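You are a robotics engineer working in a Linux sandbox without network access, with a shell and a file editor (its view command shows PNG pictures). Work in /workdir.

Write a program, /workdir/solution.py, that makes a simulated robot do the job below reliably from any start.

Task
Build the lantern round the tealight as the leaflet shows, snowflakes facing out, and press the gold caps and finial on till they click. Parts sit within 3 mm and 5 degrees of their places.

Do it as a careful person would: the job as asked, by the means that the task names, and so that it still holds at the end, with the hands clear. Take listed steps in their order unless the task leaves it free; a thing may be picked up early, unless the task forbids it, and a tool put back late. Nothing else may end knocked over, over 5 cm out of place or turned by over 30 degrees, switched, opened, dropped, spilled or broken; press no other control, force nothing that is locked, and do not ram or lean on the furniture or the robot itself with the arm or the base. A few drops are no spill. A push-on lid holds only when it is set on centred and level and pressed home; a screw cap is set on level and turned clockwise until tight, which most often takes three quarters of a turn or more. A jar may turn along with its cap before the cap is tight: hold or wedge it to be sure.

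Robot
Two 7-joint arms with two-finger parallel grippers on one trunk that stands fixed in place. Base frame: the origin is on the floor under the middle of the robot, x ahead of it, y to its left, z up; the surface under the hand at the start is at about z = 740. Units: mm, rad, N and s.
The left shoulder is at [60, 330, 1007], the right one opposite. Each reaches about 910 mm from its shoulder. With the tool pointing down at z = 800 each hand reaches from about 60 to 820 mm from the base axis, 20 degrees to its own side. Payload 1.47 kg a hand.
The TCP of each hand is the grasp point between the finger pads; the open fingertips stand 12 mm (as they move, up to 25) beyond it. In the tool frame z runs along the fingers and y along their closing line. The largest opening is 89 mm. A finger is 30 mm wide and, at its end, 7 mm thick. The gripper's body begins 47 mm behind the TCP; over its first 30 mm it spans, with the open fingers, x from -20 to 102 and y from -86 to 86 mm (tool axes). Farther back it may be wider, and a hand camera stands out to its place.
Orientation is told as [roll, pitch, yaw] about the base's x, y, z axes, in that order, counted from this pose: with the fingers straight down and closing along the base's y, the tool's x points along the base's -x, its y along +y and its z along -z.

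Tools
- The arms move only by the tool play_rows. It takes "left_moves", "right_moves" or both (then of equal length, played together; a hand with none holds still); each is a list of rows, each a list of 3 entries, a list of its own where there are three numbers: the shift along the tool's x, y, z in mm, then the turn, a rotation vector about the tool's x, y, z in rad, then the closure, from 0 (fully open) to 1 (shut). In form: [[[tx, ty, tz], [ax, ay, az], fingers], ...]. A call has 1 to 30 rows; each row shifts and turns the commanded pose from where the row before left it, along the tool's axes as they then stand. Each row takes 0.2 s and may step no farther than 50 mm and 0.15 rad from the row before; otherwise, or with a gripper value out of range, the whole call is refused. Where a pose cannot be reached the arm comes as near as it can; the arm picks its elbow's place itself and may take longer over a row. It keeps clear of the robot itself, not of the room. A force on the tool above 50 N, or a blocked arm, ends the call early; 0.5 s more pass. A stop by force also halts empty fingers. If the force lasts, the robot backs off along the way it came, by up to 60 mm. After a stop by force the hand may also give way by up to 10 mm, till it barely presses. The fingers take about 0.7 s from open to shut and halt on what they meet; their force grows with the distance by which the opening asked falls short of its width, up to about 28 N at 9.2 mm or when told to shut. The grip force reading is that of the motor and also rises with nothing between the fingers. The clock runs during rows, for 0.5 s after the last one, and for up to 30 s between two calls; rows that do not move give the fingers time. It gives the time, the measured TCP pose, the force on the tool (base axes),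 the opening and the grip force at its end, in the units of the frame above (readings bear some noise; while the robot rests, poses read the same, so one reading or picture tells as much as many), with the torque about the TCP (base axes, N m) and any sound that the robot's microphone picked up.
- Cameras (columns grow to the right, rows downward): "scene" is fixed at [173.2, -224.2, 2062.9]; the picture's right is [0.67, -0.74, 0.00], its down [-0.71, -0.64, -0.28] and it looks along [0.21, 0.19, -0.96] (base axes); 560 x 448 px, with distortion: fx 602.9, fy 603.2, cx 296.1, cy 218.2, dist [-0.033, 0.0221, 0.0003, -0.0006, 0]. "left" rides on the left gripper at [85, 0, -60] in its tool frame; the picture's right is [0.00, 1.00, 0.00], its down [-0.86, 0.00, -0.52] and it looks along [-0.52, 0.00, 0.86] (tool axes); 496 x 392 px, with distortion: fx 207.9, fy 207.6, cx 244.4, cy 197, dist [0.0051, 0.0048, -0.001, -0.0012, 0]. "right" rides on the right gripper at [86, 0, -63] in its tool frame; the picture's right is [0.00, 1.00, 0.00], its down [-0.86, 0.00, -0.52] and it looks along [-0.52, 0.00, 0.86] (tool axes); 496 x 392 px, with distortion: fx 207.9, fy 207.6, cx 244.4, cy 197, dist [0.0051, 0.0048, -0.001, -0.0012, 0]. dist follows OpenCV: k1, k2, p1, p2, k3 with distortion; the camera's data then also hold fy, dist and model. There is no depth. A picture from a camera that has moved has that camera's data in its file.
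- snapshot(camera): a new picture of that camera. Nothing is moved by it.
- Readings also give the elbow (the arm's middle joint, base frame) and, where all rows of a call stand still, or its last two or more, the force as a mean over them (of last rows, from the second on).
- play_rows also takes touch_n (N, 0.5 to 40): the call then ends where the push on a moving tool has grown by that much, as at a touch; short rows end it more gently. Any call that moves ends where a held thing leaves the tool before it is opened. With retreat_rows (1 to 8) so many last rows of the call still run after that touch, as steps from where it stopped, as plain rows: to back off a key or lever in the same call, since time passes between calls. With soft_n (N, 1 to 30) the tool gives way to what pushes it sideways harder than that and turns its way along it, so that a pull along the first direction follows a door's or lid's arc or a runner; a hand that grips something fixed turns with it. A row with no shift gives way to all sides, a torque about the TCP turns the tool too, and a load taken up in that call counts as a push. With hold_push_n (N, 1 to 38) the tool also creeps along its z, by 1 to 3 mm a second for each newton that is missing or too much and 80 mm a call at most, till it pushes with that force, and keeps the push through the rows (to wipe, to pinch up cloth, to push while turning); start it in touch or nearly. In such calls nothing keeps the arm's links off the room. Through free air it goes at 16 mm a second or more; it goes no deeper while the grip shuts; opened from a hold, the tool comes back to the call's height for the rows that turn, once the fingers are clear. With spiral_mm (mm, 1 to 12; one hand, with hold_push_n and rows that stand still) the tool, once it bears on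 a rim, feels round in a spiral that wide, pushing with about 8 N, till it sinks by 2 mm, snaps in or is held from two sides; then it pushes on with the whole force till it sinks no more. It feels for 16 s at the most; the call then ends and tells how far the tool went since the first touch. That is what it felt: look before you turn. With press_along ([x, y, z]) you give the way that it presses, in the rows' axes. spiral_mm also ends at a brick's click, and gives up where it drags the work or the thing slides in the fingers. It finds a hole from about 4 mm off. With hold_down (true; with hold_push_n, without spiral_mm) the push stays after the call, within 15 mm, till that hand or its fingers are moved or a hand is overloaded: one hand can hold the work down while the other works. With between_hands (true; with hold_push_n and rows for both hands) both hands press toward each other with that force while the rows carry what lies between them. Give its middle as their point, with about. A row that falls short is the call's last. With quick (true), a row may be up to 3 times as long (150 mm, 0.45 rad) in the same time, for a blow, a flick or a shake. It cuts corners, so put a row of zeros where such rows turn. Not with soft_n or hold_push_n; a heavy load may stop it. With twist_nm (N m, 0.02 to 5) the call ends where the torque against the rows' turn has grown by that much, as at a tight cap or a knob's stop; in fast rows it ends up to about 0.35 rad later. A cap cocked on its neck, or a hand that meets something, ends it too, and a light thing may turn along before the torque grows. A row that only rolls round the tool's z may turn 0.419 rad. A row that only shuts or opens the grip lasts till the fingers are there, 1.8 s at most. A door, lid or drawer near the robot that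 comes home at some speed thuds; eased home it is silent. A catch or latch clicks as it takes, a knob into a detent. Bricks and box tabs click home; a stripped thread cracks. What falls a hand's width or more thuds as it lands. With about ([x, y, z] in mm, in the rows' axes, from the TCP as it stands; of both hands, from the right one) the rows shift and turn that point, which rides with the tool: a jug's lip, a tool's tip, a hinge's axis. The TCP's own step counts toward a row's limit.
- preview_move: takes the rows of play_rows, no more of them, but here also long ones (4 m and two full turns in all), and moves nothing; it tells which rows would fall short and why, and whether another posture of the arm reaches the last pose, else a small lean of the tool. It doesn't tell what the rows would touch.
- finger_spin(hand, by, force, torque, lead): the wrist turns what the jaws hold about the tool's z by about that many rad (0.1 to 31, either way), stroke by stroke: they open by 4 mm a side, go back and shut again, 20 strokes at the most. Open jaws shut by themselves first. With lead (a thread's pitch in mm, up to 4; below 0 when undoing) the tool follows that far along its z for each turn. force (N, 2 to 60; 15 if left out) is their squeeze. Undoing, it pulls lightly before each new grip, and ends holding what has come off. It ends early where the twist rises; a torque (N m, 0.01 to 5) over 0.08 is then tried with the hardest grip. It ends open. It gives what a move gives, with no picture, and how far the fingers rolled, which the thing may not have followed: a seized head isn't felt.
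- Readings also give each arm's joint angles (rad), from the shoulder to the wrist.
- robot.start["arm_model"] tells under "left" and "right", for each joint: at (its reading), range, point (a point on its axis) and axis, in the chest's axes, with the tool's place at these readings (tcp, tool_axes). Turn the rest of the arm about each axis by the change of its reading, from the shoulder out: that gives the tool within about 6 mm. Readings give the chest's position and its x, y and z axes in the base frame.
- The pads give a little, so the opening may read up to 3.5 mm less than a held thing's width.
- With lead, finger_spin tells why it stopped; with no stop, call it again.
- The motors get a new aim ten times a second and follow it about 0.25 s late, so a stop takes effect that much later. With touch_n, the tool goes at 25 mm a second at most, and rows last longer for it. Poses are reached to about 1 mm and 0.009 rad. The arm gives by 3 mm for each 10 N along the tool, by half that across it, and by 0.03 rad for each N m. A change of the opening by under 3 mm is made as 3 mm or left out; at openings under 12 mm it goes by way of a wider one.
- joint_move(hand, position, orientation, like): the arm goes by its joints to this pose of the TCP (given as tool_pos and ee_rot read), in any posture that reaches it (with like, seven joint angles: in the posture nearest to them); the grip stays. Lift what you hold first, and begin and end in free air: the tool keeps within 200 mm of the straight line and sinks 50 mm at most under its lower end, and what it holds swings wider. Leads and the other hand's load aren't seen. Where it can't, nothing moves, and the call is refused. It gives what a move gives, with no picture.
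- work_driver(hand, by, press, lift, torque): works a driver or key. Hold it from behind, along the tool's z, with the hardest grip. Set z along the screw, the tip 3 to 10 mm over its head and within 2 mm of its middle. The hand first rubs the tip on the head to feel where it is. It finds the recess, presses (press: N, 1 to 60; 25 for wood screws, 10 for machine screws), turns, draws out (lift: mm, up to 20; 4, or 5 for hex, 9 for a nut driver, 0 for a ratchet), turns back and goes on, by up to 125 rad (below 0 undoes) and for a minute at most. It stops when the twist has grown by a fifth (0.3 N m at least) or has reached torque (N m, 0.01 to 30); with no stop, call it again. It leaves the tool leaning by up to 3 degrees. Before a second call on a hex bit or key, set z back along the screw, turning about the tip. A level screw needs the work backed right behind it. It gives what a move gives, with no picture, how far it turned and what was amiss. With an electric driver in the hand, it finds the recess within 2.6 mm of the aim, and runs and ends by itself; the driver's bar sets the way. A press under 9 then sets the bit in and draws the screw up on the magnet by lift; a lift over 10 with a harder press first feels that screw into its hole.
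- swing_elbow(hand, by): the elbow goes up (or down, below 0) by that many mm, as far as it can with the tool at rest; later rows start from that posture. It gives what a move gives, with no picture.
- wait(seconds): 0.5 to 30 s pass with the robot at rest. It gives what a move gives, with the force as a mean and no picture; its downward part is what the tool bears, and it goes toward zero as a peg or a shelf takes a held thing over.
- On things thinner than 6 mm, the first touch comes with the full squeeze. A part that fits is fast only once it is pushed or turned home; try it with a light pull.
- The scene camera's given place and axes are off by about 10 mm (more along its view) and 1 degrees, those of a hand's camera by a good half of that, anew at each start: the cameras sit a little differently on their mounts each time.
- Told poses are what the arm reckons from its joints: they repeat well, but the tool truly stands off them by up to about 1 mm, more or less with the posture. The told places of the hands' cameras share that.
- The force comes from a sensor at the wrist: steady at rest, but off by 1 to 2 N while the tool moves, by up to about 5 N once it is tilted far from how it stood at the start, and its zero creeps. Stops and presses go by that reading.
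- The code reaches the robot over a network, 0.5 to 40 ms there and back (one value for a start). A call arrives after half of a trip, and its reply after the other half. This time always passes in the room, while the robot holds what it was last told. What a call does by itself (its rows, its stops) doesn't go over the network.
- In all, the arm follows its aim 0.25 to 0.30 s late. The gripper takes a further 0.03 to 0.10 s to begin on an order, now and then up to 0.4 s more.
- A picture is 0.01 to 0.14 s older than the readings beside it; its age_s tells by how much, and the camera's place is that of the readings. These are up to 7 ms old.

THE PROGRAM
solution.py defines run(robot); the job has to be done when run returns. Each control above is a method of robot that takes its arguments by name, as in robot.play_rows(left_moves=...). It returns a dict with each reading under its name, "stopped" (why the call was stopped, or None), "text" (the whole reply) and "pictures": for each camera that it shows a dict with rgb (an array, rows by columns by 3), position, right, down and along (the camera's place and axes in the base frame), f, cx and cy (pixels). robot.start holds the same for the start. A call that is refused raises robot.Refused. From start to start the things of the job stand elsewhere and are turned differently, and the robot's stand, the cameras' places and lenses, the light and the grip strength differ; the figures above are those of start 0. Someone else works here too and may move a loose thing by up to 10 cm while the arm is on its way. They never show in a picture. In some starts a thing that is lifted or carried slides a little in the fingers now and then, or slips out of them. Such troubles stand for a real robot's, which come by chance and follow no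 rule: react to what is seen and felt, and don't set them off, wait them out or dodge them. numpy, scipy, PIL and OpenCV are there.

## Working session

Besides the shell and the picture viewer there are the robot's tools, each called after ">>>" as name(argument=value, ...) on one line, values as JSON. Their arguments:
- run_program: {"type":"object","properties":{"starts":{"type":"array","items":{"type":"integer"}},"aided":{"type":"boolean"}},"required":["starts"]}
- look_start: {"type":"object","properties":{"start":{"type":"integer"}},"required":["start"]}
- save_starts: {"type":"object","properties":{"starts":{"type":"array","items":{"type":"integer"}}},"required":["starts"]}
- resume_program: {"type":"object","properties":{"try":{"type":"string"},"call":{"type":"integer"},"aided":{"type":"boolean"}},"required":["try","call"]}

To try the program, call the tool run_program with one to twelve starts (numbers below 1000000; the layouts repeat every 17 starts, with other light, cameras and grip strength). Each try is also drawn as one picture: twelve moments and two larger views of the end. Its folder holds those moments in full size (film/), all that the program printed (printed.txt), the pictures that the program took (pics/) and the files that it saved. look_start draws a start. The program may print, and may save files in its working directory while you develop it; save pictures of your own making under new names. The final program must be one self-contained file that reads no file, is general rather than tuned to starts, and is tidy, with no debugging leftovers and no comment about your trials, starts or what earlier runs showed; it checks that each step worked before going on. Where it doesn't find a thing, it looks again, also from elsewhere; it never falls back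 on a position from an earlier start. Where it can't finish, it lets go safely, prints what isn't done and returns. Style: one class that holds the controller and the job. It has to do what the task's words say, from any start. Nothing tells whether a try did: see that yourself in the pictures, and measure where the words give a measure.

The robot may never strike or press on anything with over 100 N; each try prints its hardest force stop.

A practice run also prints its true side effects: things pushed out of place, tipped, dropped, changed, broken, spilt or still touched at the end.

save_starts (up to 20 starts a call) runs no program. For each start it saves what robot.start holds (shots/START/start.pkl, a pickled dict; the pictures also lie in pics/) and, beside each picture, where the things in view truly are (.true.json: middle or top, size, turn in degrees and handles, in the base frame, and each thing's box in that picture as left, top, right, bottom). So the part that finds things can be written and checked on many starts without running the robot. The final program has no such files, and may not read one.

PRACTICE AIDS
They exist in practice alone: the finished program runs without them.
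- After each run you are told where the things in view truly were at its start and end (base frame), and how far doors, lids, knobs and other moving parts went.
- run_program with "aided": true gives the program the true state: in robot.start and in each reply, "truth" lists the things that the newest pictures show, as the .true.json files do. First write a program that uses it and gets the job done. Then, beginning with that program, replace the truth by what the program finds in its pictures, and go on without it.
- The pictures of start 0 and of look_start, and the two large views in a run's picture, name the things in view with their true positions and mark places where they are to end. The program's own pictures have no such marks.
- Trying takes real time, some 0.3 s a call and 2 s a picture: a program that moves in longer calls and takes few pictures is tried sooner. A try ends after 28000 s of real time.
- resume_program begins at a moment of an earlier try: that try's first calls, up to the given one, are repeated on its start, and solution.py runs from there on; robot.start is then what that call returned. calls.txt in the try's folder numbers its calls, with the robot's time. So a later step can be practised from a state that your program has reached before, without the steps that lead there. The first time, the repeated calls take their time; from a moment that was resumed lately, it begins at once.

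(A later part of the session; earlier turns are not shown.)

>>> run_program(starts=[86,94,96,103,111,113,88,89,92,93,95,101])

```text
start 86: the program ran to its end; ended at 1137 s after 616 calls; force stops 0; side effects: none; picture: runs/044_start86/film.png
truly, at the start (base frame, mm): battery tealight middle [545.0, -97.0, 765.0], turned 72.0 degrees; grooved post middle [555.0, 130.0, 798.0], turned -90.0 degrees; snowflake panel middle [689.0, 105.0, 798.0], turned -90.0 degrees; grooved post middle [555.0, 75.0, 798.0], turned -90.0 degrees; snowflake panel middle [689.0, -10.0, 798.0], turned -90.0 degrees; grooved post middle [555.0, 20.0, 798.0], turned -90.0 degrees; snowflake panel middle [779.0, 105.0, 798.0], turned -90.0 degrees; grooved post middle [555.0, -35.0, 798.0], turned -90.0 degrees; snowflake panel middle [779.0, -10.0, 798.0], turned -90.0 degrees; crown frame middle [755.0, -330.0, 759.0], turned -90.0 degrees; lantern roof middle [755.0, -460.0, 774.0], turned -90.0 degrees; corner cap middle [689.0, -493.0, 756.0], turned 81.0 degrees; corner cap middle [605.0, -477.0, 756.0], turned -43.0 degrees; corner cap middle [550.0, -346.0, 756.0], turned 66.0 degrees; corner cap middle [545.0, -455.0, 756.0], turned -90.0 degrees; pointed finial middle [648.0, -254.0, 758.0], turned 160.0 degrees
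truly, at the end (base frame, mm): grooved post middle [637.0, -123.0, 815.0], turned -97.0 degrees; grooved post middle [718.0, -225.0, 815.0], turned -96.0 degrees; snowflake panel middle [673.0, -220.0, 815.0], turned 173.0 degrees; grooved post middle [627.0, -215.0, 815.0], turned -97.0 degrees; crown frame middle [678.0, -174.0, 868.0], turned -97.0 degrees; lantern roof middle [678.0, -174.0, 891.0], turned -97.0 degrees; corner cap middle [729.0, -134.0, 879.0], turned 77.0 degrees; corner cap middle [718.0, -226.0, 879.0], turned -17.0 degrees; corner cap middle [627.0, -215.0, 879.0], turned 74.0 degrees; corner cap middle [638.0, -124.0, 879.0], turned -59.0 degrees; pointed finial middle [678.0, -174.0, 925.0], turned 158.0 degrees
The lantern is built.

start 94: the program ran to its end; ended at 1006 s after 518 calls; force stops 0; side effects: none; picture: runs/044_start94/film.png
truly, at the start (base frame, mm): battery tealight middle [649.0, 32.0, 765.0], turned -152.0 degrees; grooved post middle [555.0, 180.0, 798.0], turned -90.0 degrees; snowflake panel middle [689.0, 155.0, 798.0], turned -90.0 degrees; grooved post middle [555.0, 125.0, 798.0], turned -90.0 degrees; snowflake panel middle [689.0, 40.0, 798.0], turned -90.0 degrees; grooved post middle [555.0, 70.0, 798.0], turned -90.0 degrees; snowflake panel middle [779.0, 155.0, 798.0], turned -90.0 degrees; grooved post middle [555.0, 15.0, 798.0], turned -90.0 degrees; snowflake panel middle [779.0, 40.0, 798.0], turned -90.0 degrees; crown frame middle [755.0, -280.0, 759.0], turned -90.0 degrees; lantern roof middle [755.0, -410.0, 774.0], turned -90.0 degrees; corner cap middle [519.0, -301.0, 756.0], turned 90.0 degrees; corner cap middle [509.0, -402.0, 756.0], turned 173.0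 degrees; corner cap middle [810.0, -134.0, 756.0], turned 85.0 degrees; corner cap middle [545.0, -405.0, 756.0], turned -90.0 degrees; pointed finial middle [644.0, -264.0, 758.0], turned 54.0 degrees
truly, at the end (base frame, mm): battery tealight middle [676.0, -120.0, 782.0], turned -155.0 degrees; grooved post middle [627.0, -164.0, 815.0], turned -1.0 degrees; snowflake panel middle [721.0, -122.0, 815.0], turned -93.0 degrees; grooved post middle [719.0, -168.0, 815.0], turned -94.0 degrees; snowflake panel middle [678.0, -75.0, 815.0], turned 178.0 degrees; grooved post middle [723.0, -77.0, 815.0], turned 178.0 degrees; snowflake panel middle [672.0, -166.0, 815.0], turned -3.0 degrees; grooved post middle [631.0, -73.0, 815.0], turned -92.0 degrees; snowflake panel middle [629.0, -118.0, 815.0], turned -93.0 degrees; crown frame middle [675.0, -121.0, 868.0], turned -92.0 degrees; lantern roof middle [675.0, -121.0, 891.0], turned -93.0 degrees; corner cap middle [723.0, -77.0, 879.0], turned 27.0 degrees; corner cap middle [631.0, -72.0, 879.0], turned -152.0 degrees; corner cap middle [627.0, -164.0, 879.0], turned 79.0 degrees; corner cap middle [719.0, -169.0, 879.0], turned -62.0 degrees; pointed finial middle [675.0, -121.0, 925.0], turned -78.0 degrees
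The lantern is built.

start 96: the program ran to its end; ended at 1059 s after 573 calls; force stops 0; side effects: none; picture: runs/044_start96/film.png
truly, at the start (base frame, mm): battery tealight middle [544.0, 13.0, 765.0], turned 139.0 degrees; grooved post middle [555.0, 230.0, 798.0], turned -90.0 degrees; snowflake panel middle [689.0, 205.0, 798.0], turned -90.0 degrees; grooved post middle [555.0, 175.0, 798.0], turned -90.0 degrees; snowflake panel middle [689.0, 90.0, 798.0], turned -90.0 degrees; grooved post middle [555.0, 120.0, 798.0], turned -90.0 degrees; snowflake panel middle [779.0, 205.0, 798.0], turned -90.0 degrees; grooved post middle [555.0, 65.0, 798.0], turned -90.0 degrees; snowflake panel middle [779.0, 90.0, 798.0], turned -90.0 degrees; crown frame middle [755.0, -230.0, 759.0], turned -90.0 degrees; lantern roof middle [755.0, -360.0, 774.0], turned -90.0 degrees; corner cap middle [617.0, -316.0, 756.0], turned -89.0 degrees; corner cap middle [481.0, -179.0, 748.0], turned -112.0 degrees; corner cap middle [595.0, -210.0, 756.0], turned -180.0 degrees; corner cap middle [545.0, -355.0, 756.0], turned -90.0 degrees; pointed finial middle [561.0, -444.0, 749.0], turned 169.0 degrees
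truly, at the end (base frame, mm): battery tealight middle [676.0, -76.0, 782.0], turned -151.0 degrees; grooved post middle [625.0, -116.0, 815.0], turned -97.0 degrees; snowflake panel middle [722.0, -82.0, 815.0], turned -97.0 degrees; grooved post middle [727.0, -36.0, 815.0], turned 173.0 degrees; snowflake panel middle [681.0, -30.0, 815.0], turned 173.0 degrees; grooved post middle [717.0, -127.0, 815.0], turned -97.0 degrees; snowflake panel middle [671.0, -122.0, 815.0], turned -7.0 degrees; grooved post middle [636.0, -25.0, 815.0], turned -97.0 degrees; snowflake panel middle [631.0, -70.0, 815.0], turned -97.0 degrees; crown frame middle [677.0, -76.0, 868.0], turned -97.0 degrees; lantern roof middle [677.0, -76.0, 891.0], turned -97.0 degrees; corner cap middle [727.0, -36.0, 879.0], turned -99.0 degrees; corner cap middle [626.0, -117.0, 879.0], turned -83.0 degrees; corner cap middle [717.0, -127.0, 879.0], turned -169.0 degrees; corner cap middle [636.0, -25.0, 879.0], turned -57.0 degrees; pointed finial middle [677.0, -76.0, 925.0], turned 171.0 degrees
The lantern is built.

start 103: the program ran to its end; ended at 1217 s after 653 calls; force stops 0; side effects: none; picture: runs/044_start103/film.png
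truly, at the start (base frame, mm): battery tealight middle [545.0, -97.0, 765.0], turned 72.0 degrees; grooved post middle [555.0, 130.0, 798.0], turned -90.0 degrees; snowflake panel middle [689.0, 105.0, 798.0], turned -90.0 degrees; grooved post middle [555.0, 75.0, 798.0], turned -90.0 degrees; snowflake panel middle [689.0, -10.0, 798.0], turned -90.0 degrees; grooved post middle [555.0, 20.0, 798.0], turned -90.0 degrees; snowflake panel middle [779.0, 105.0, 798.0], turned -90.0 degrees; grooved post middle [555.0, -35.0, 798.0], turned -90.0 degrees; snowflake panel middle [779.0, -10.0, 798.0], turned -90.0 degrees; crown frame middle [755.0, -330.0, 759.0], turned -90.0 degrees; lantern roof middle [755.0, -460.0, 774.0], turned -90.0 degrees; corner cap middle [689.0, -493.0, 756.0], turned 81.0 degrees; corner cap middle [605.0, -477.0, 756.0], turned -43.0 degrees; corner cap middle [550.0, -346.0, 756.0], turned 66.0 degrees; corner cap middle [545.0, -455.0, 756.0], turned -90.0 degrees; pointed finial middle [648.0, -254.0, 758.0], turned 160.0 degrees
truly, at the end (base frame, mm): grooved post middle [637.0, -126.0, 815.0], turned -95.0 degrees; grooved post middle [627.0, -217.0, 815.0], turned -103.0 degrees; grooved post middle [719.0, -227.0, 815.0], turned -96.0 degrees; snowflake panel middle [674.0, -223.0, 815.0], turned 174.0 degrees; snowflake panel middle [633.0, -171.0, 815.0], turned 84.0 degrees; crown frame middle [677.0, -176.0, 868.0], turned -97.0 degrees; lantern roof middle [678.0, -176.0, 891.0], turned -96.0 degrees; corner cap middle [728.0, -135.0, 879.0], turned 66.0 degrees; corner cap middle [718.0, -227.0, 879.0], turned -24.0 degrees; corner cap middle [627.0, -217.0, 879.0], turned 79.0 degrees; corner cap middle [637.0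, -125.0, 879.0], turned -56.0 degrees; pointed finial middle [678.0, -176.0, 925.0], turned -22.0 degrees
The lantern is built.

start 111: the program ran to its end; ended at 1069 s after 505 calls; force stops 0; side effects: none; picture: runs/044_start111/film.png
truly, at the start (base frame, mm): battery tealight middle [649.0, 32.0, 765.0], turned -152.0 degrees; grooved post middle [555.0, 180.0, 798.0], turned -90.0 degrees; snowflake panel middle [689.0, 155.0, 798.0], turned -90.0 degrees; grooved post middle [555.0, 125.0, 798.0], turned -90.0 degrees; snowflake panel middle [689.0, 40.0, 798.0], turned -90.0 degrees; grooved post middle [555.0, 70.0, 798.0], turned -90.0 degrees; snowflake panel middle [779.0, 155.0, 798.0], turned -90.0 degrees; grooved post middle [555.0, 15.0, 798.0], turned -90.0 degrees; snowflake panel middle [779.0, 40.0, 798.0], turned -90.0 degrees; crown frame middle [755.0, -280.0, 759.0], turned -90.0 degrees; lantern roof middle [755.0, -410.0, 774.0], turned -90.0 degrees; corner cap middle [519.0, -301.0, 756.0], turned 90.0 degrees; corner cap middle [509.0, -402.0, 756.0], turned 173.0 degrees; corner cap middle [810.0, -134.0, 756.0], turned 85.0 degrees; corner cap middle [545.0, -405.0, 756.0], turned -90.0 degrees; pointed finial middle [644.0, -264.0, 758.0], turned 54.0 degrees
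truly, at the end (base frame, mm): battery tealight middle [680.0, -124.0, 782.0], turned 109.0 degrees; grooved post middle [732.0, -86.0, 815.0], turned 171.0 degrees; snowflake panel middle [725.0, -131.0, 815.0], turned -99.0 degrees; grooved post middle [718.0, -176.0, 815.0], turned -100.0 degrees; snowflake panel middle [688.0, -79.0, 815.0], turned 171.0 degrees; grooved post middle [627.0, -162.0, 815.0], turned -98.0 degrees; snowflake panel middle [673.0, -169.0, 815.0], turned -9.0 degrees; grooved post middle [641.0, -71.0, 815.0], turned -98.0 degrees; snowflake panel middle [635.0, -116.0, 815.0], turned -99.0 degrees; crown frame middle [680.0, -124.0, 868.0], turned -99.0 degrees; lantern roof middle [755.0, -409.0, 774.0], turned -90.0 degrees; corner cap middle [732.0, -85.0, 879.0], turned 2.0 degrees; corner cap middle [641.0, -71.0, 879.0], turned -159.0 degrees; corner cap middle [810.0, -133.0, 756.0], turned 85.0 degrees; corner cap middle [718.0, -176.0, 879.0], turned -73.0 degrees; pointed finial middle [646.0, -266.0, 758.0], turned -34.0 degrees
Not finished: a cap cannot be taken hold of where it is seen. Not in place: cap, roof, finial.

start 113: the program ran to its end; ended at 1091 s after 574 calls; force stops 0; side effects: none; picture: runs/044_start113/film.png
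truly, at the start (base frame, mm): battery tealight middle [544.0, 13.0, 765.0], turned 139.0 degrees; grooved post middle [555.0, 230.0, 798.0], turned -90.0 degrees; snowflake panel middle [689.0, 205.0, 798.0], turned -90.0 degrees; grooved post middle [555.0, 175.0, 798.0], turned -90.0 degrees; snowflake panel middle [689.0, 90.0, 798.0], turned -90.0 degrees; grooved post middle [555.0, 120.0, 798.0], turned -90.0 degrees; snowflake panel middle [779.0, 205.0, 798.0], turned -90.0 degrees; grooved post middle [555.0, 65.0, 798.0], turned -90.0 degrees; snowflake panel middle [779.0, 90.0, 798.0], turned -90.0 degrees; crown frame middle [755.0, -230.0, 759.0], turned -90.0 degrees; lantern roof middle [755.0, -360.0, 774.0], turned -90.0 degrees; corner cap middle [617.0, -316.0, 756.0], turned -89.0 degrees; corner cap middle [481.0, -179.0, 748.0], turned -112.0 degrees; corner cap middle [595.0, -210.0, 756.0], turned -180.0 degrees; corner cap middle [545.0, -355.0, 756.0], turned -90.0 degrees; pointed finial middle [561.0, -444.0, 749.0], turned 169.0 degrees
truly, at the end (base frame, mm): grooved post middle [626.0, -113.0, 815.0], turned -93.0 degrees; grooved post middle [723.0, -26.0, 815.0], turned 178.0 degrees; snowflake panel middle [677.0, -24.0, 815.0], turned 176.0 degrees; grooved post middle [718.0, -119.0, 815.0], turned -93.0 degrees; snowflake panel middle [672.0, -116.0, 815.0], turned -3.0 degrees; grooved post middle [631.0, -21.0, 815.0], turned -94.0 degrees; snowflake panel middle [628.0, -66.0, 815.0], turned -93.0 degrees; crown frame middle [674.0, -69.0, 868.0], turned -93.0 degrees; lantern roof middle [675.0, -69.0, 891.0], turned -3.0 degrees; corner cap middle [723.0, -27.0, 879.0], turned -121.0 degrees; corner cap middle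 [626.0, -113.0, 879.0], turned -169.0 degrees; corner cap middle [717.0, -118.0, 879.0], turned 146.0 degrees; corner cap middle [631.0, -21.0, 879.0], turned -60.0 degrees; pointed finial middle [675.0, -69.0, 925.0], turned -152.0 degrees
The lantern is built.

start 88: the program ran to its end; ended at 1026 s after 532 calls; force stops 0; side effects: none; picture: runs/044_start88/film.png
truly, at the start (base frame, mm): battery tealight middle [358.0, -98.0, 765.0], turned -105.0 degrees; grooved post middle [355.0, 180.0, 798.0], turned -90.0 degrees; snowflake panel middle [489.0, 155.0, 798.0], turned -90.0 degrees; grooved post middle [355.0, 125.0, 798.0], turned -90.0 degrees; snowflake panel middle [489.0, 40.0, 798.0], turned -90.0 degrees; grooved post middle [355.0, 70.0, 798.0], turned -90.0 degrees; snowflake panel middle [579.0, 155.0, 798.0], turned -90.0 degrees; grooved post middle [355.0, 15.0, 798.0], turned -90.0 degrees; snowflake panel middle [579.0, 40.0, 798.0], turned -90.0 degrees; crown frame middle [538.0, -285.0, 759.0], turned -174.0 degrees; lantern roof middle [555.0, -410.0, 774.0], turned -90.0 degrees; corner cap middle [320.0, 21.0, 756.0], turned 150.0 degrees; corner cap middle [427.0, -270.0, 756.0], turned -11.0 degrees; corner cap middle [319.0, -334.0, 756.0], turned 103.0 degrees; corner cap middle [345.0, -405.0, 756.0], turned -90.0 degrees; pointed finial middle [601.0, -49.0, 758.0], turned -165.0 degrees
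truly, at the end (base frame, mm): grooved post middle [542.0, -98.0, 815.0], turned -103.0 degrees; snowflake panel middle [532.0, -143.0, 815.0], turned 77.0 degrees; grooved post middle [521.0, -187.0, 815.0], turned -104.0 degrees; snowflake panel middle [441.0, -122.0, 815.0], turned -103.0 degrees; grooved post middle [431.0, -167.0, 815.0], turned -102.0 degrees; snowflake panel middle [477.0, -177.0, 815.0], turned -13.0 degrees; grooved post middle [452.0, -77.0, 815.0], turned -105.0 degrees; snowflake panel middle [497.0, -87.0, 815.0], turned 166.0 degrees; crown frame middle [487.0, -132.0, 868.0], turned 167.0 degrees; corner cap middle [521.0, -188.0, 879.0], turned 103.0 degrees; corner cap middle [542.0, -98.0, 879.0], turned 24.0 degrees; corner cap middle [431.0, -166.0, 879.0], turned 121.0 degrees; corner cap middle [452.0, -77.0, 879.0], turned -38.0 degrees
The lantern is built.

start 89: the program ran to its end; ended at 985 s after 535 calls; force stops 0; side effects: none; picture: runs/044_start89/film.png
truly, at the start (base frame, mm): battery tealight middle [439.0, -152.0, 765.0], turned -138.0 degrees; grooved post middle [455.0, 180.0, 798.0], turned -90.0 degrees; snowflake panel middle [589.0, 155.0, 798.0], turned -90.0 degrees; grooved post middle [455.0, 125.0, 798.0], turned -90.0 degrees; snowflake panel middle [589.0, 40.0, 798.0], turned -90.0 degrees; grooved post middle [455.0, 70.0, 798.0], turned -90.0 degrees; snowflake panel middle [679.0, 155.0, 798.0], turned -90.0 degrees; grooved post middle [455.0, 15.0, 798.0], turned -90.0 degrees; snowflake panel middle [679.0, 40.0, 798.0], turned -90.0 degrees; crown frame middle [655.0, -280.0, 759.0], turned -90.0 degrees; lantern roof middle [655.0, -410.0, 774.0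], turned -90.0 degrees; corner cap middle [407.0, -415.0, 756.0], turned 123.0 degrees; corner cap middle [511.0, -194.0, 756.0], turned -61.0 degrees; corner cap middle [727.0, -395.0, 756.0], turned -1.0 degrees; corner cap middle [445.0, -405.0, 756.0], turned -90.0 degrees; pointed finial middle [498.0, -473.0, 750.0], turned -164.0 degrees
truly, at the end (base frame, mm): grooved post middle [564.0, -164.0, 815.0], turned -90.0 degrees; grooved post middle [565.0, -73.0, 815.0], turned -92.0 degrees; snowflake panel middle [565.0, -118.0, 815.0], turned -90.0 degrees; crown frame middle [611.0, -118.0, 868.0], turned -90.0 degrees; lantern roof middle [611.0, -119.0, 891.0], turned -90.0 degrees; corner cap middle [565.0, -72.0, 879.0], turned 165.0 degrees; corner cap middle [564.0, -164.0, 879.0], turned -57.0 degrees; corner cap middle [657.0, -73.0, 879.0], turned 23.0 degrees; corner cap middle [656.0, -165.0, 879.0], turned -132.0 degrees; pointed finial middle [611.0, -119.0, 925.0], turned -178.0 degrees
The lantern is built.

start 92: the program ran to its end; ended at 936 s after 494 calls; force stops 0; side effects: none; picture: runs/044_start92/film.png
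truly, at the start (base frame, mm): battery tealight middle [510.0, -70.0, 765.0], turned -90.0 degrees; grooved post middle [505.0, 230.0, 798.0], turned -90.0 degrees; snowflake panel middle [639.0, 205.0, 798.0], turned -90.0 degrees; grooved post middle [505.0, 175.0, 798.0], turned -90.0 degrees; snowflake panel middle [639.0, 90.0, 798.0], turned -90.0 degrees; grooved post middle [505.0, 120.0, 798.0], turned -90.0 degrees; snowflake panel middle [729.0, 205.0, 798.0], turned -90.0 degrees; grooved post middle [505.0, 65.0, 798.0], turned -90.0 degrees; snowflake panel middle [729.0, 90.0, 798.0], turned -90.0 degrees; crown frame middle [705.0, -230.0, 759.0], turned -90.0 degrees; lantern roof middle [705.0, -360.0, 774.0], turned -90.0 degrees; corner cap middle [483.0, -10.0, 756.0], turned 109.0 degrees; corner cap middle [546.0, -185.0, 756.0], turned 92.0 degrees; corner cap middle [614.0, -180.0, 756.0], turned -88.0 degrees; corner cap middle [495.0, -355.0, 756.0], turned -90.0 degrees; pointed finial middle [510.0, -123.0, 758.0], turned -132.0 degrees
truly, at the end (base frame, mm): grooved post middle [705.0, -115.0, 815.0], turned -92.0 degrees; grooved post middle [707.0, -23.0, 815.0], turned 179.0 degrees; snowflake panel middle [661.0, -22.0, 815.0], turned 179.0 degrees; grooved post middle [613.0, -113.0, 815.0], turned -90.0 degrees; snowflake panel middle [659.0, -113.0, 815.0], turned -1.0 degrees; grooved post middle [614.0, -21.0, 815.0], turned -92.0 degrees; snowflake panel middle [613.0, -67.0, 815.0], turned -91.0 degrees; crown frame middle [660.0, -68.0, 868.0], turned -1.0 degrees; lantern roof middle [660.0, -67.0, 891.0], turned -91.0 degrees; corner cap middle [707.0, -23.0, 879.0], turned 11.0 degrees; corner cap middle [705.0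, -115.0, 879.0], turned 86.0 degrees; corner cap middle [613.0, -113.0, 879.0], turned -72.0 degrees; corner cap middle [615.0, -21.0, 879.0], turned -60.0 degrees; pointed finial middle [660.0, -67.0, 925.0], turned 89.0 degrees
The lantern is built.

start 93: the program ran to its end; ended at 1096 s after 487 calls; force stops 0; side effects: none; picture: runs/044_start93/film.png
truly, at the start (base frame, mm): battery tealight middle [632.0, 70.0, 765.0], turned -64.0 degrees; grooved post middle [455.0, 230.0, 798.0], turned -90.0 degrees; snowflake panel middle [589.0, 205.0, 798.0], turned -90.0 degrees; grooved post middle [455.0, 175.0, 798.0], turned -90.0 degrees; snowflake panel middle [589.0, 90.0, 798.0], turned -90.0 degrees; grooved post middle [455.0, 120.0, 798.0], turned -90.0 degrees; snowflake panel middle [679.0, 205.0, 798.0], turned -90.0 degrees; grooved post middle [455.0, 65.0, 798.0], turned -90.0 degrees; snowflake panel middle [679.0, 90.0, 798.0], turned -90.0 degrees; crown frame middle [654.0, -247.0, 759.0], turned 91.0 degrees; lantern roof middle [655.0, -360.0, 774.0], turned -90.0 degrees; corner cap middle [750.0, -89.0, 748.0], turned -88.0 degrees; corner cap middle [410.0, -98.0, 756.0], turned 127.0 degrees; corner cap middle [751.0, -299.0, 748.0], turned -2.0 degrees; corner cap middle [445.0, -355.0, 756.0], turned -90.0 degrees; pointed finial middle [732.0, -50.0, 758.0], turned 23.0 degrees
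truly, at the end (base frame, mm): battery tealight middle [581.0, -80.0, 782.0], turned -75.0 degrees; grooved post middle [635.0, -44.0, 815.0], turned -103.0 degrees; snowflake panel middle [589.0, -34.0, 815.0], turned 169.0 degrees; grooved post middle [617.0, -134.0, 815.0], turned -101.0 degrees; snowflake panel middle [626.0, -90.0, 815.0], turned 79.0 degrees; grooved post middle [544.0, -26.0, 815.0], turned -97.0 degrees; snowflake panel middle [521.0, 56.0, 749.0], turned -103.0 degrees; grooved post middle [527.0, -116.0, 815.0], turned -99.0 degrees; snowflake panel middle [572.0, -125.0, 815.0], turned -12.0 degrees; crown frame middle [654.0, -247.0, 759.0], turned 91.0 degrees; lantern roof middle [655.0, -360.0, 774.0], turned -90.0 degrees; corner cap middle [750.0, -89.0, 748.0], turned -88.0 degrees; corner cap middle [410.0, -98.0, 756.0], turned 127.0 degrees; corner cap middle [751.0, -299.0, 748.0], turned -2.0 degrees; corner cap middle [445.0, -355.0, 756.0], turned -90.0 degrees; pointed finial middle [731.0, -51.0, 758.0], turned -65.0 degrees
Not finished: the panel was not where it had been seen. Not in place: panel, crown frame, cap, cap, cap, cap, roof, finial.

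start 95: the program ran to its end; ended at 1075 s after 549 calls; force stops 0; side effects: none; picture: runs/044_start95/film.png
truly, at the start (base frame, mm): battery tealight middle [491.0, 96.0, 765.0], turned 75.0 degrees; grooved post middle [505.0, 330.0, 798.0], turned -90.0 degrees; snowflake panel middle [639.0, 305.0, 798.0], turned -90.0 degrees; grooved post middle [505.0, 275.0, 798.0], turned -90.0 degrees; snowflake panel middle [639.0, 190.0, 798.0], turned -90.0 degrees; grooved post middle [505.0, 220.0, 798.0], turned -90.0 degrees; snowflake panel middle [729.0, 305.0, 798.0], turned -90.0 degrees; grooved post middle [505.0, 165.0, 798.0], turned -90.0 degrees; snowflake panel middle [729.0, 190.0, 798.0], turned -90.0 degrees; crown frame middle [695.0, -136.0, 759.0], turned 175.0 degrees; lantern roof middle [705.0, -260.0, 774.0], turned -90.0 degrees; corner cap middle [455.0, -151.0, 756.0], turned 171.0 degrees; corner cap middle [638.0, -224.0, 756.0], turned -32.0 degrees; corner cap middle [591.0, -100.0, 756.0], turned -67.0 degrees; corner cap middle [495.0, -255.0, 756.0], turned -90.0 degrees; pointed finial middle [785.0, -85.0, 758.0], turned -77.0 degrees
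truly, at the end (base frame, mm): grooved post middle [614.0, -15.0, 815.0], turned -90.0 degrees; snowflake panel middle [615.0, 31.0, 815.0], turned -90.0 degrees; grooved post middle [615.0, 76.0, 815.0], turned -91.0 degrees; snowflake panel middle [661.0, 76.0, 815.0], turned 180.0 degrees; grooved post middle [707.0, 76.0, 815.0], turned -1.0 degrees; crown frame middle [661.0, 30.0, 868.0], turned 180.0 degrees; lantern roof middle [661.0, 31.0, 891.0], turned -90.0 degrees; corner cap middle [707.0, 76.0, 879.0], turned -167.0 degrees; corner cap middle [706.0, -16.0, 879.0], turned -84.0 degrees; corner cap middle [615.0, 76.0, 879.0], turned -52.0 degrees; corner cap middle [614.0, -16.0, 879.0], turned -73.0 degrees; pointed finial middle [661.0, 31.0, 925.0], turned -92.0 degrees
The lantern is built.

start 101: the program ran to its end; ended at 1044 s after 544 calls; force stops 0; side effects: none; picture: runs/044_start101/film.png
truly, at the start (base frame, mm): battery tealight middle [512.0, 81.0, 765.0], turned 149.0 degrees; grooved post middle [505.0, 330.0, 798.0], turned -90.0 degrees; snowflake panel middle [639.0, 305.0, 798.0], turned -90.0 degrees; grooved post middle [505.0, 275.0, 798.0], turned -90.0 degrees; snowflake panel middle [639.0, 190.0, 798.0], turned -90.0 degrees; grooved post middle [505.0, 220.0, 798.0], turned -90.0 degrees; snowflake panel middle [729.0, 305.0, 798.0], turned -90.0 degrees; grooved post middle [505.0, 165.0, 798.0], turned -90.0 degrees; snowflake panel middle [729.0, 190.0, 798.0], turned -90.0 degrees; crown frame middle [705.0, -130.0, 759.0], turned -90.0 degrees; lantern roof middle [705.0, -260.0, 774.0], turned -90.0 degrees; corner cap middle [559.0, -139.0, 756.0], turned 175.0 degrees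; corner cap middle [639.0, -293.0, 756.0], turned -180.0 degrees; corner cap middle [786.0, -182.0, 756.0], turned -87.0 degrees; corner cap middle [495.0, -255.0, 756.0], turned -90.0 degrees; pointed finial middle [466.0, 17.0, 758.0], turned -16.0 degrees
truly, at the end (base frame, mm): snowflake panel middle [615.0, 32.0, 815.0], turned -91.0 degrees; grooved post middle [707.0, 77.0, 815.0], turned -179.0 degrees; snowflake panel middle [661.0, 76.0, 815.0], turned 180.0 degrees; grooved post middle [615.0, 77.0, 815.0], turned -91.0 degrees; grooved post middle [614.0, -14.0, 815.0], turned -90.0 degrees; crown frame middle [661.0, 31.0, 868.0], turned -90.0 degrees; lantern roof middle [662.0, 30.0, 891.0], turned -90.0 degrees; corner cap middle [707.0, 77.0, 879.0], turned -161.0 degrees; corner cap middle [706.0, -15.0, 879.0], turned 137.0 degrees; corner cap middle [615.0, 77.0, 879.0], turned -69.0 degrees; corner cap middle [614.0, -15.0, 879.0], turned -22.0 degrees; pointed finial middle [662.0, 30.0, 925.0], turned 59.0 degrees
The lantern is built.
```

```bash
mkdir -p /workdir/bak/g; cp /workdir/src/* /workdir/bak/g/; cd /workdir/runs; grep "twist\|turned\|square\|TROUBLE" 044_start103/log.txt | cut -c1-130; echo == 111; grep -v "identify\|at seat\|found\|green\|twist\|square" 044_start111/log.txt | cut -c1-120 | (head -12; echo ...; tail -22); echo == 93;  grep -v "identify\|at seat\|found\|green\|twist\|square" 044_start93/log.txt | cut -c1-120 | tail -52
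```

```text
322 TROUBLE the panel holds fast where it rests
375 square right 3.67 [ 0. -0. -1.] [ 1.  -0.1  0. ]
378 twist right [ 723.9 -131.5  764.8] 0.91 [(0.91, 0.8), (0.91, 1.2), (0.91, 0.5)]
378 square right 3.46 [ 0. -0. -1.] [ 1.  -0.1  0. ]
381 twist right [ 716.5 -223.2  764.8] 0.95 [(0.94, -0.0), (0.95, 0.3), (0.94, -0.4)]
381 square right 3.45 [ 0. -0. -1.] [ 1.  -0.1  0. ]
384 twist right [ 624.8 -215.9  764.8] 0.76 [(0.69, -6.8), (0.76, 6.6), (0.71, -7.6)]
391 turned 5.34 [ 2.2  1.7 -0.2]
396 twist right [ 624.8 -215.9  764.8] 0.50 [(0.5, -0.7), (0.47, 0.8), (0.48, -4.8)]
396 square right 3.43 [ 0. -0. -1.] [ 1.  -0.1  0. ]
399 twist right [ 632.1 -124.2  764.8] 0.48 [(0.48, 2.0), (0.47, 3.0), (0.45, -0.5)]
407 turned 0.34 [-0.3  0.   0. ]
412 twist right [ 632.1 -124.2  764.8] 0.74 [(0.45, -0.1), (0.43, 0.9), (0.74, -0.8)]
554 TROUBLE the roof slipped out of the fingers
== 111
50 base [ 710.1 -119.8  748.3] 14 0.88
80 == CK stock t170 real219
83 sight base right 0.97 149 0.41
85 sight base right 0.79 130 0.12
88 width 5.30
97 lantern 0.42 [ 1.5 -1.9  0.2] -16
97 lantern 0.85 [ 0.3 -0.4  0.1] -1
97 choice tealight right 6.87 [648.8  33.3 747.5] z [ 0. -0. -1.] 
100 sight tealight right 0.00 0 0.00
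102 sight tealight right 0.00 0 0.00
103 width 36.70
103 lift [ 0. -0.  0.] [-0.3  0.   0. ]
...
== 93
245 sight panel left 0.75 75 1.15
247 sight panel left 0.54 72 0.07
248 width 2.00
248 lift [-0.  -0.2 -0.1] [ 1.5  0.7 -0.3]
255 lantern 0.78 [-0.1  0.1  0.8] -5
255 measure 2 0.75 0.93 SLID grip [0.2 5.4] 7
260 entered [ 0.2 -0.1 -6.9] [-0.3 -0.2 -0.3]
262 seated 0.85 [-0.2  0.   1.1] [ 0.1 -0.2]
264 == CK panel t530 real755
264 choice panel left 0.56 [678.6 205.8 747.3] z [ 0. -0. -1.] 
267 sight panel left 0.69 97 0.24
269 sight panel left 0.63 75 0.21
271 width 2.00
271 lift [-0.1 -0.2 -0.2] [1.4 0.4 0. ]
276 TROUBLE the panel slipped out of the fingers
294 choice panel left 17.92 [532.5  74.3 764.3] z [ 0.  0. -1.] detour
297 sight panel left 0.95 90 0.52
299 sight panel left 0.77 90 0.05
301 felt 3.15
302 width 28.40
304 TROUBLE the panel was not where it had been seen
320 nudge left -3.91 [585.6  49.7 760.9] [-24.7 -24.7   0. ] [-0.2 -0.2 -1. ]
326 TROUBLE a panel cannot be taken hold of where it is seen
342 nudge left -6.35 [581.7  36.6 758.3] [-78.5  32.5   0. ] [-0.1 -0.3 -1. ]
349 TROUBLE a panel cannot be taken hold of where it is seen
365 nudge right -3.64 [562.   50.7 759. ] [-124.7   51.7    0. ] [ 0.5 -0.2 -0.8]
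373 TROUBLE a panel cannot be taken hold of where it is seen
390 choice panel right 18.74 [470.   62.3 748.1] z [ 0. -0. -1.] detour
394 sight panel right 0.84 90 0.53
396 sight panel right 0.78 87 0.60
398 felt 3.01
399 width 0.00
401 TROUBLE the panel was not where it had been seen
418 choice panel right 19.24 [470.6  63.7 748.2] z [ 0.  0. -1.] detour
422 sight panel right 0.88 90 0.86
424 sight panel right 0.77 90 0.29
426 felt 3.09
427 width 0.00
429 TROUBLE the panel was not where it had been seen
447 choice panel right 22.02 [470.8  65.3 748.1] z [ 0. -0. -1.] detour
451 sight panel right 0.95 72 0.76
453 sight panel right 0.95 72 0.32
455 felt 2.20
456 width 0.00
458 TROUBLE the panel was not where it had been seen
475 choice panel right 22.61 [569.5  45.2 748.2] z [-0.  0. -1.] detour
479 sight panel right 0.79 90 0.87
481 sight panel right 0.80 86 0.20
483 felt 2.61
484 width 0.00
486 TROUBLE the panel was not where it had been seen
487 END t1096 real1432
```

```bash
cd /workdir; ls; wc -l src/*.py; cat dev/fin.sh dev/mk.sh
```

```text
bak
dev
mont.py
pics
runs
shots
solution.py
src
start0
tab.py
    37 src/00_head.py
   140 src/10_geometry.py
    98 src/30_arm.py
   221 src/40_shapes.py
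   296 src/50_vision.py
   243 src/60_control.py
    75 src/70_seeing.py
   333 src/75_finding.py
   181 src/80_planning.py
   555 src/85_skills.py
     3 src/99_run.py
  2182 total
#!/bin/sh
# builds the final solution.py: src without the development lines
cd /workdir; cat src/*.py | grep -v '^ *self\.log(' | grep -v '#dev$' > solution.py
python -c "import ast;ast.parse(open('solution.py').read())" && wc -l solution.py
#!/bin/sh
# mk.sh [dev file ...]: builds solution.py from src, with dev files appended
cd /workdir; cat src/*.py > solution.py
for f in "$@"; do cat dev/$f >> solution.py; done
python -c "import ast;ast.parse(open('solution.py').read())" && wc -l solution.py
```

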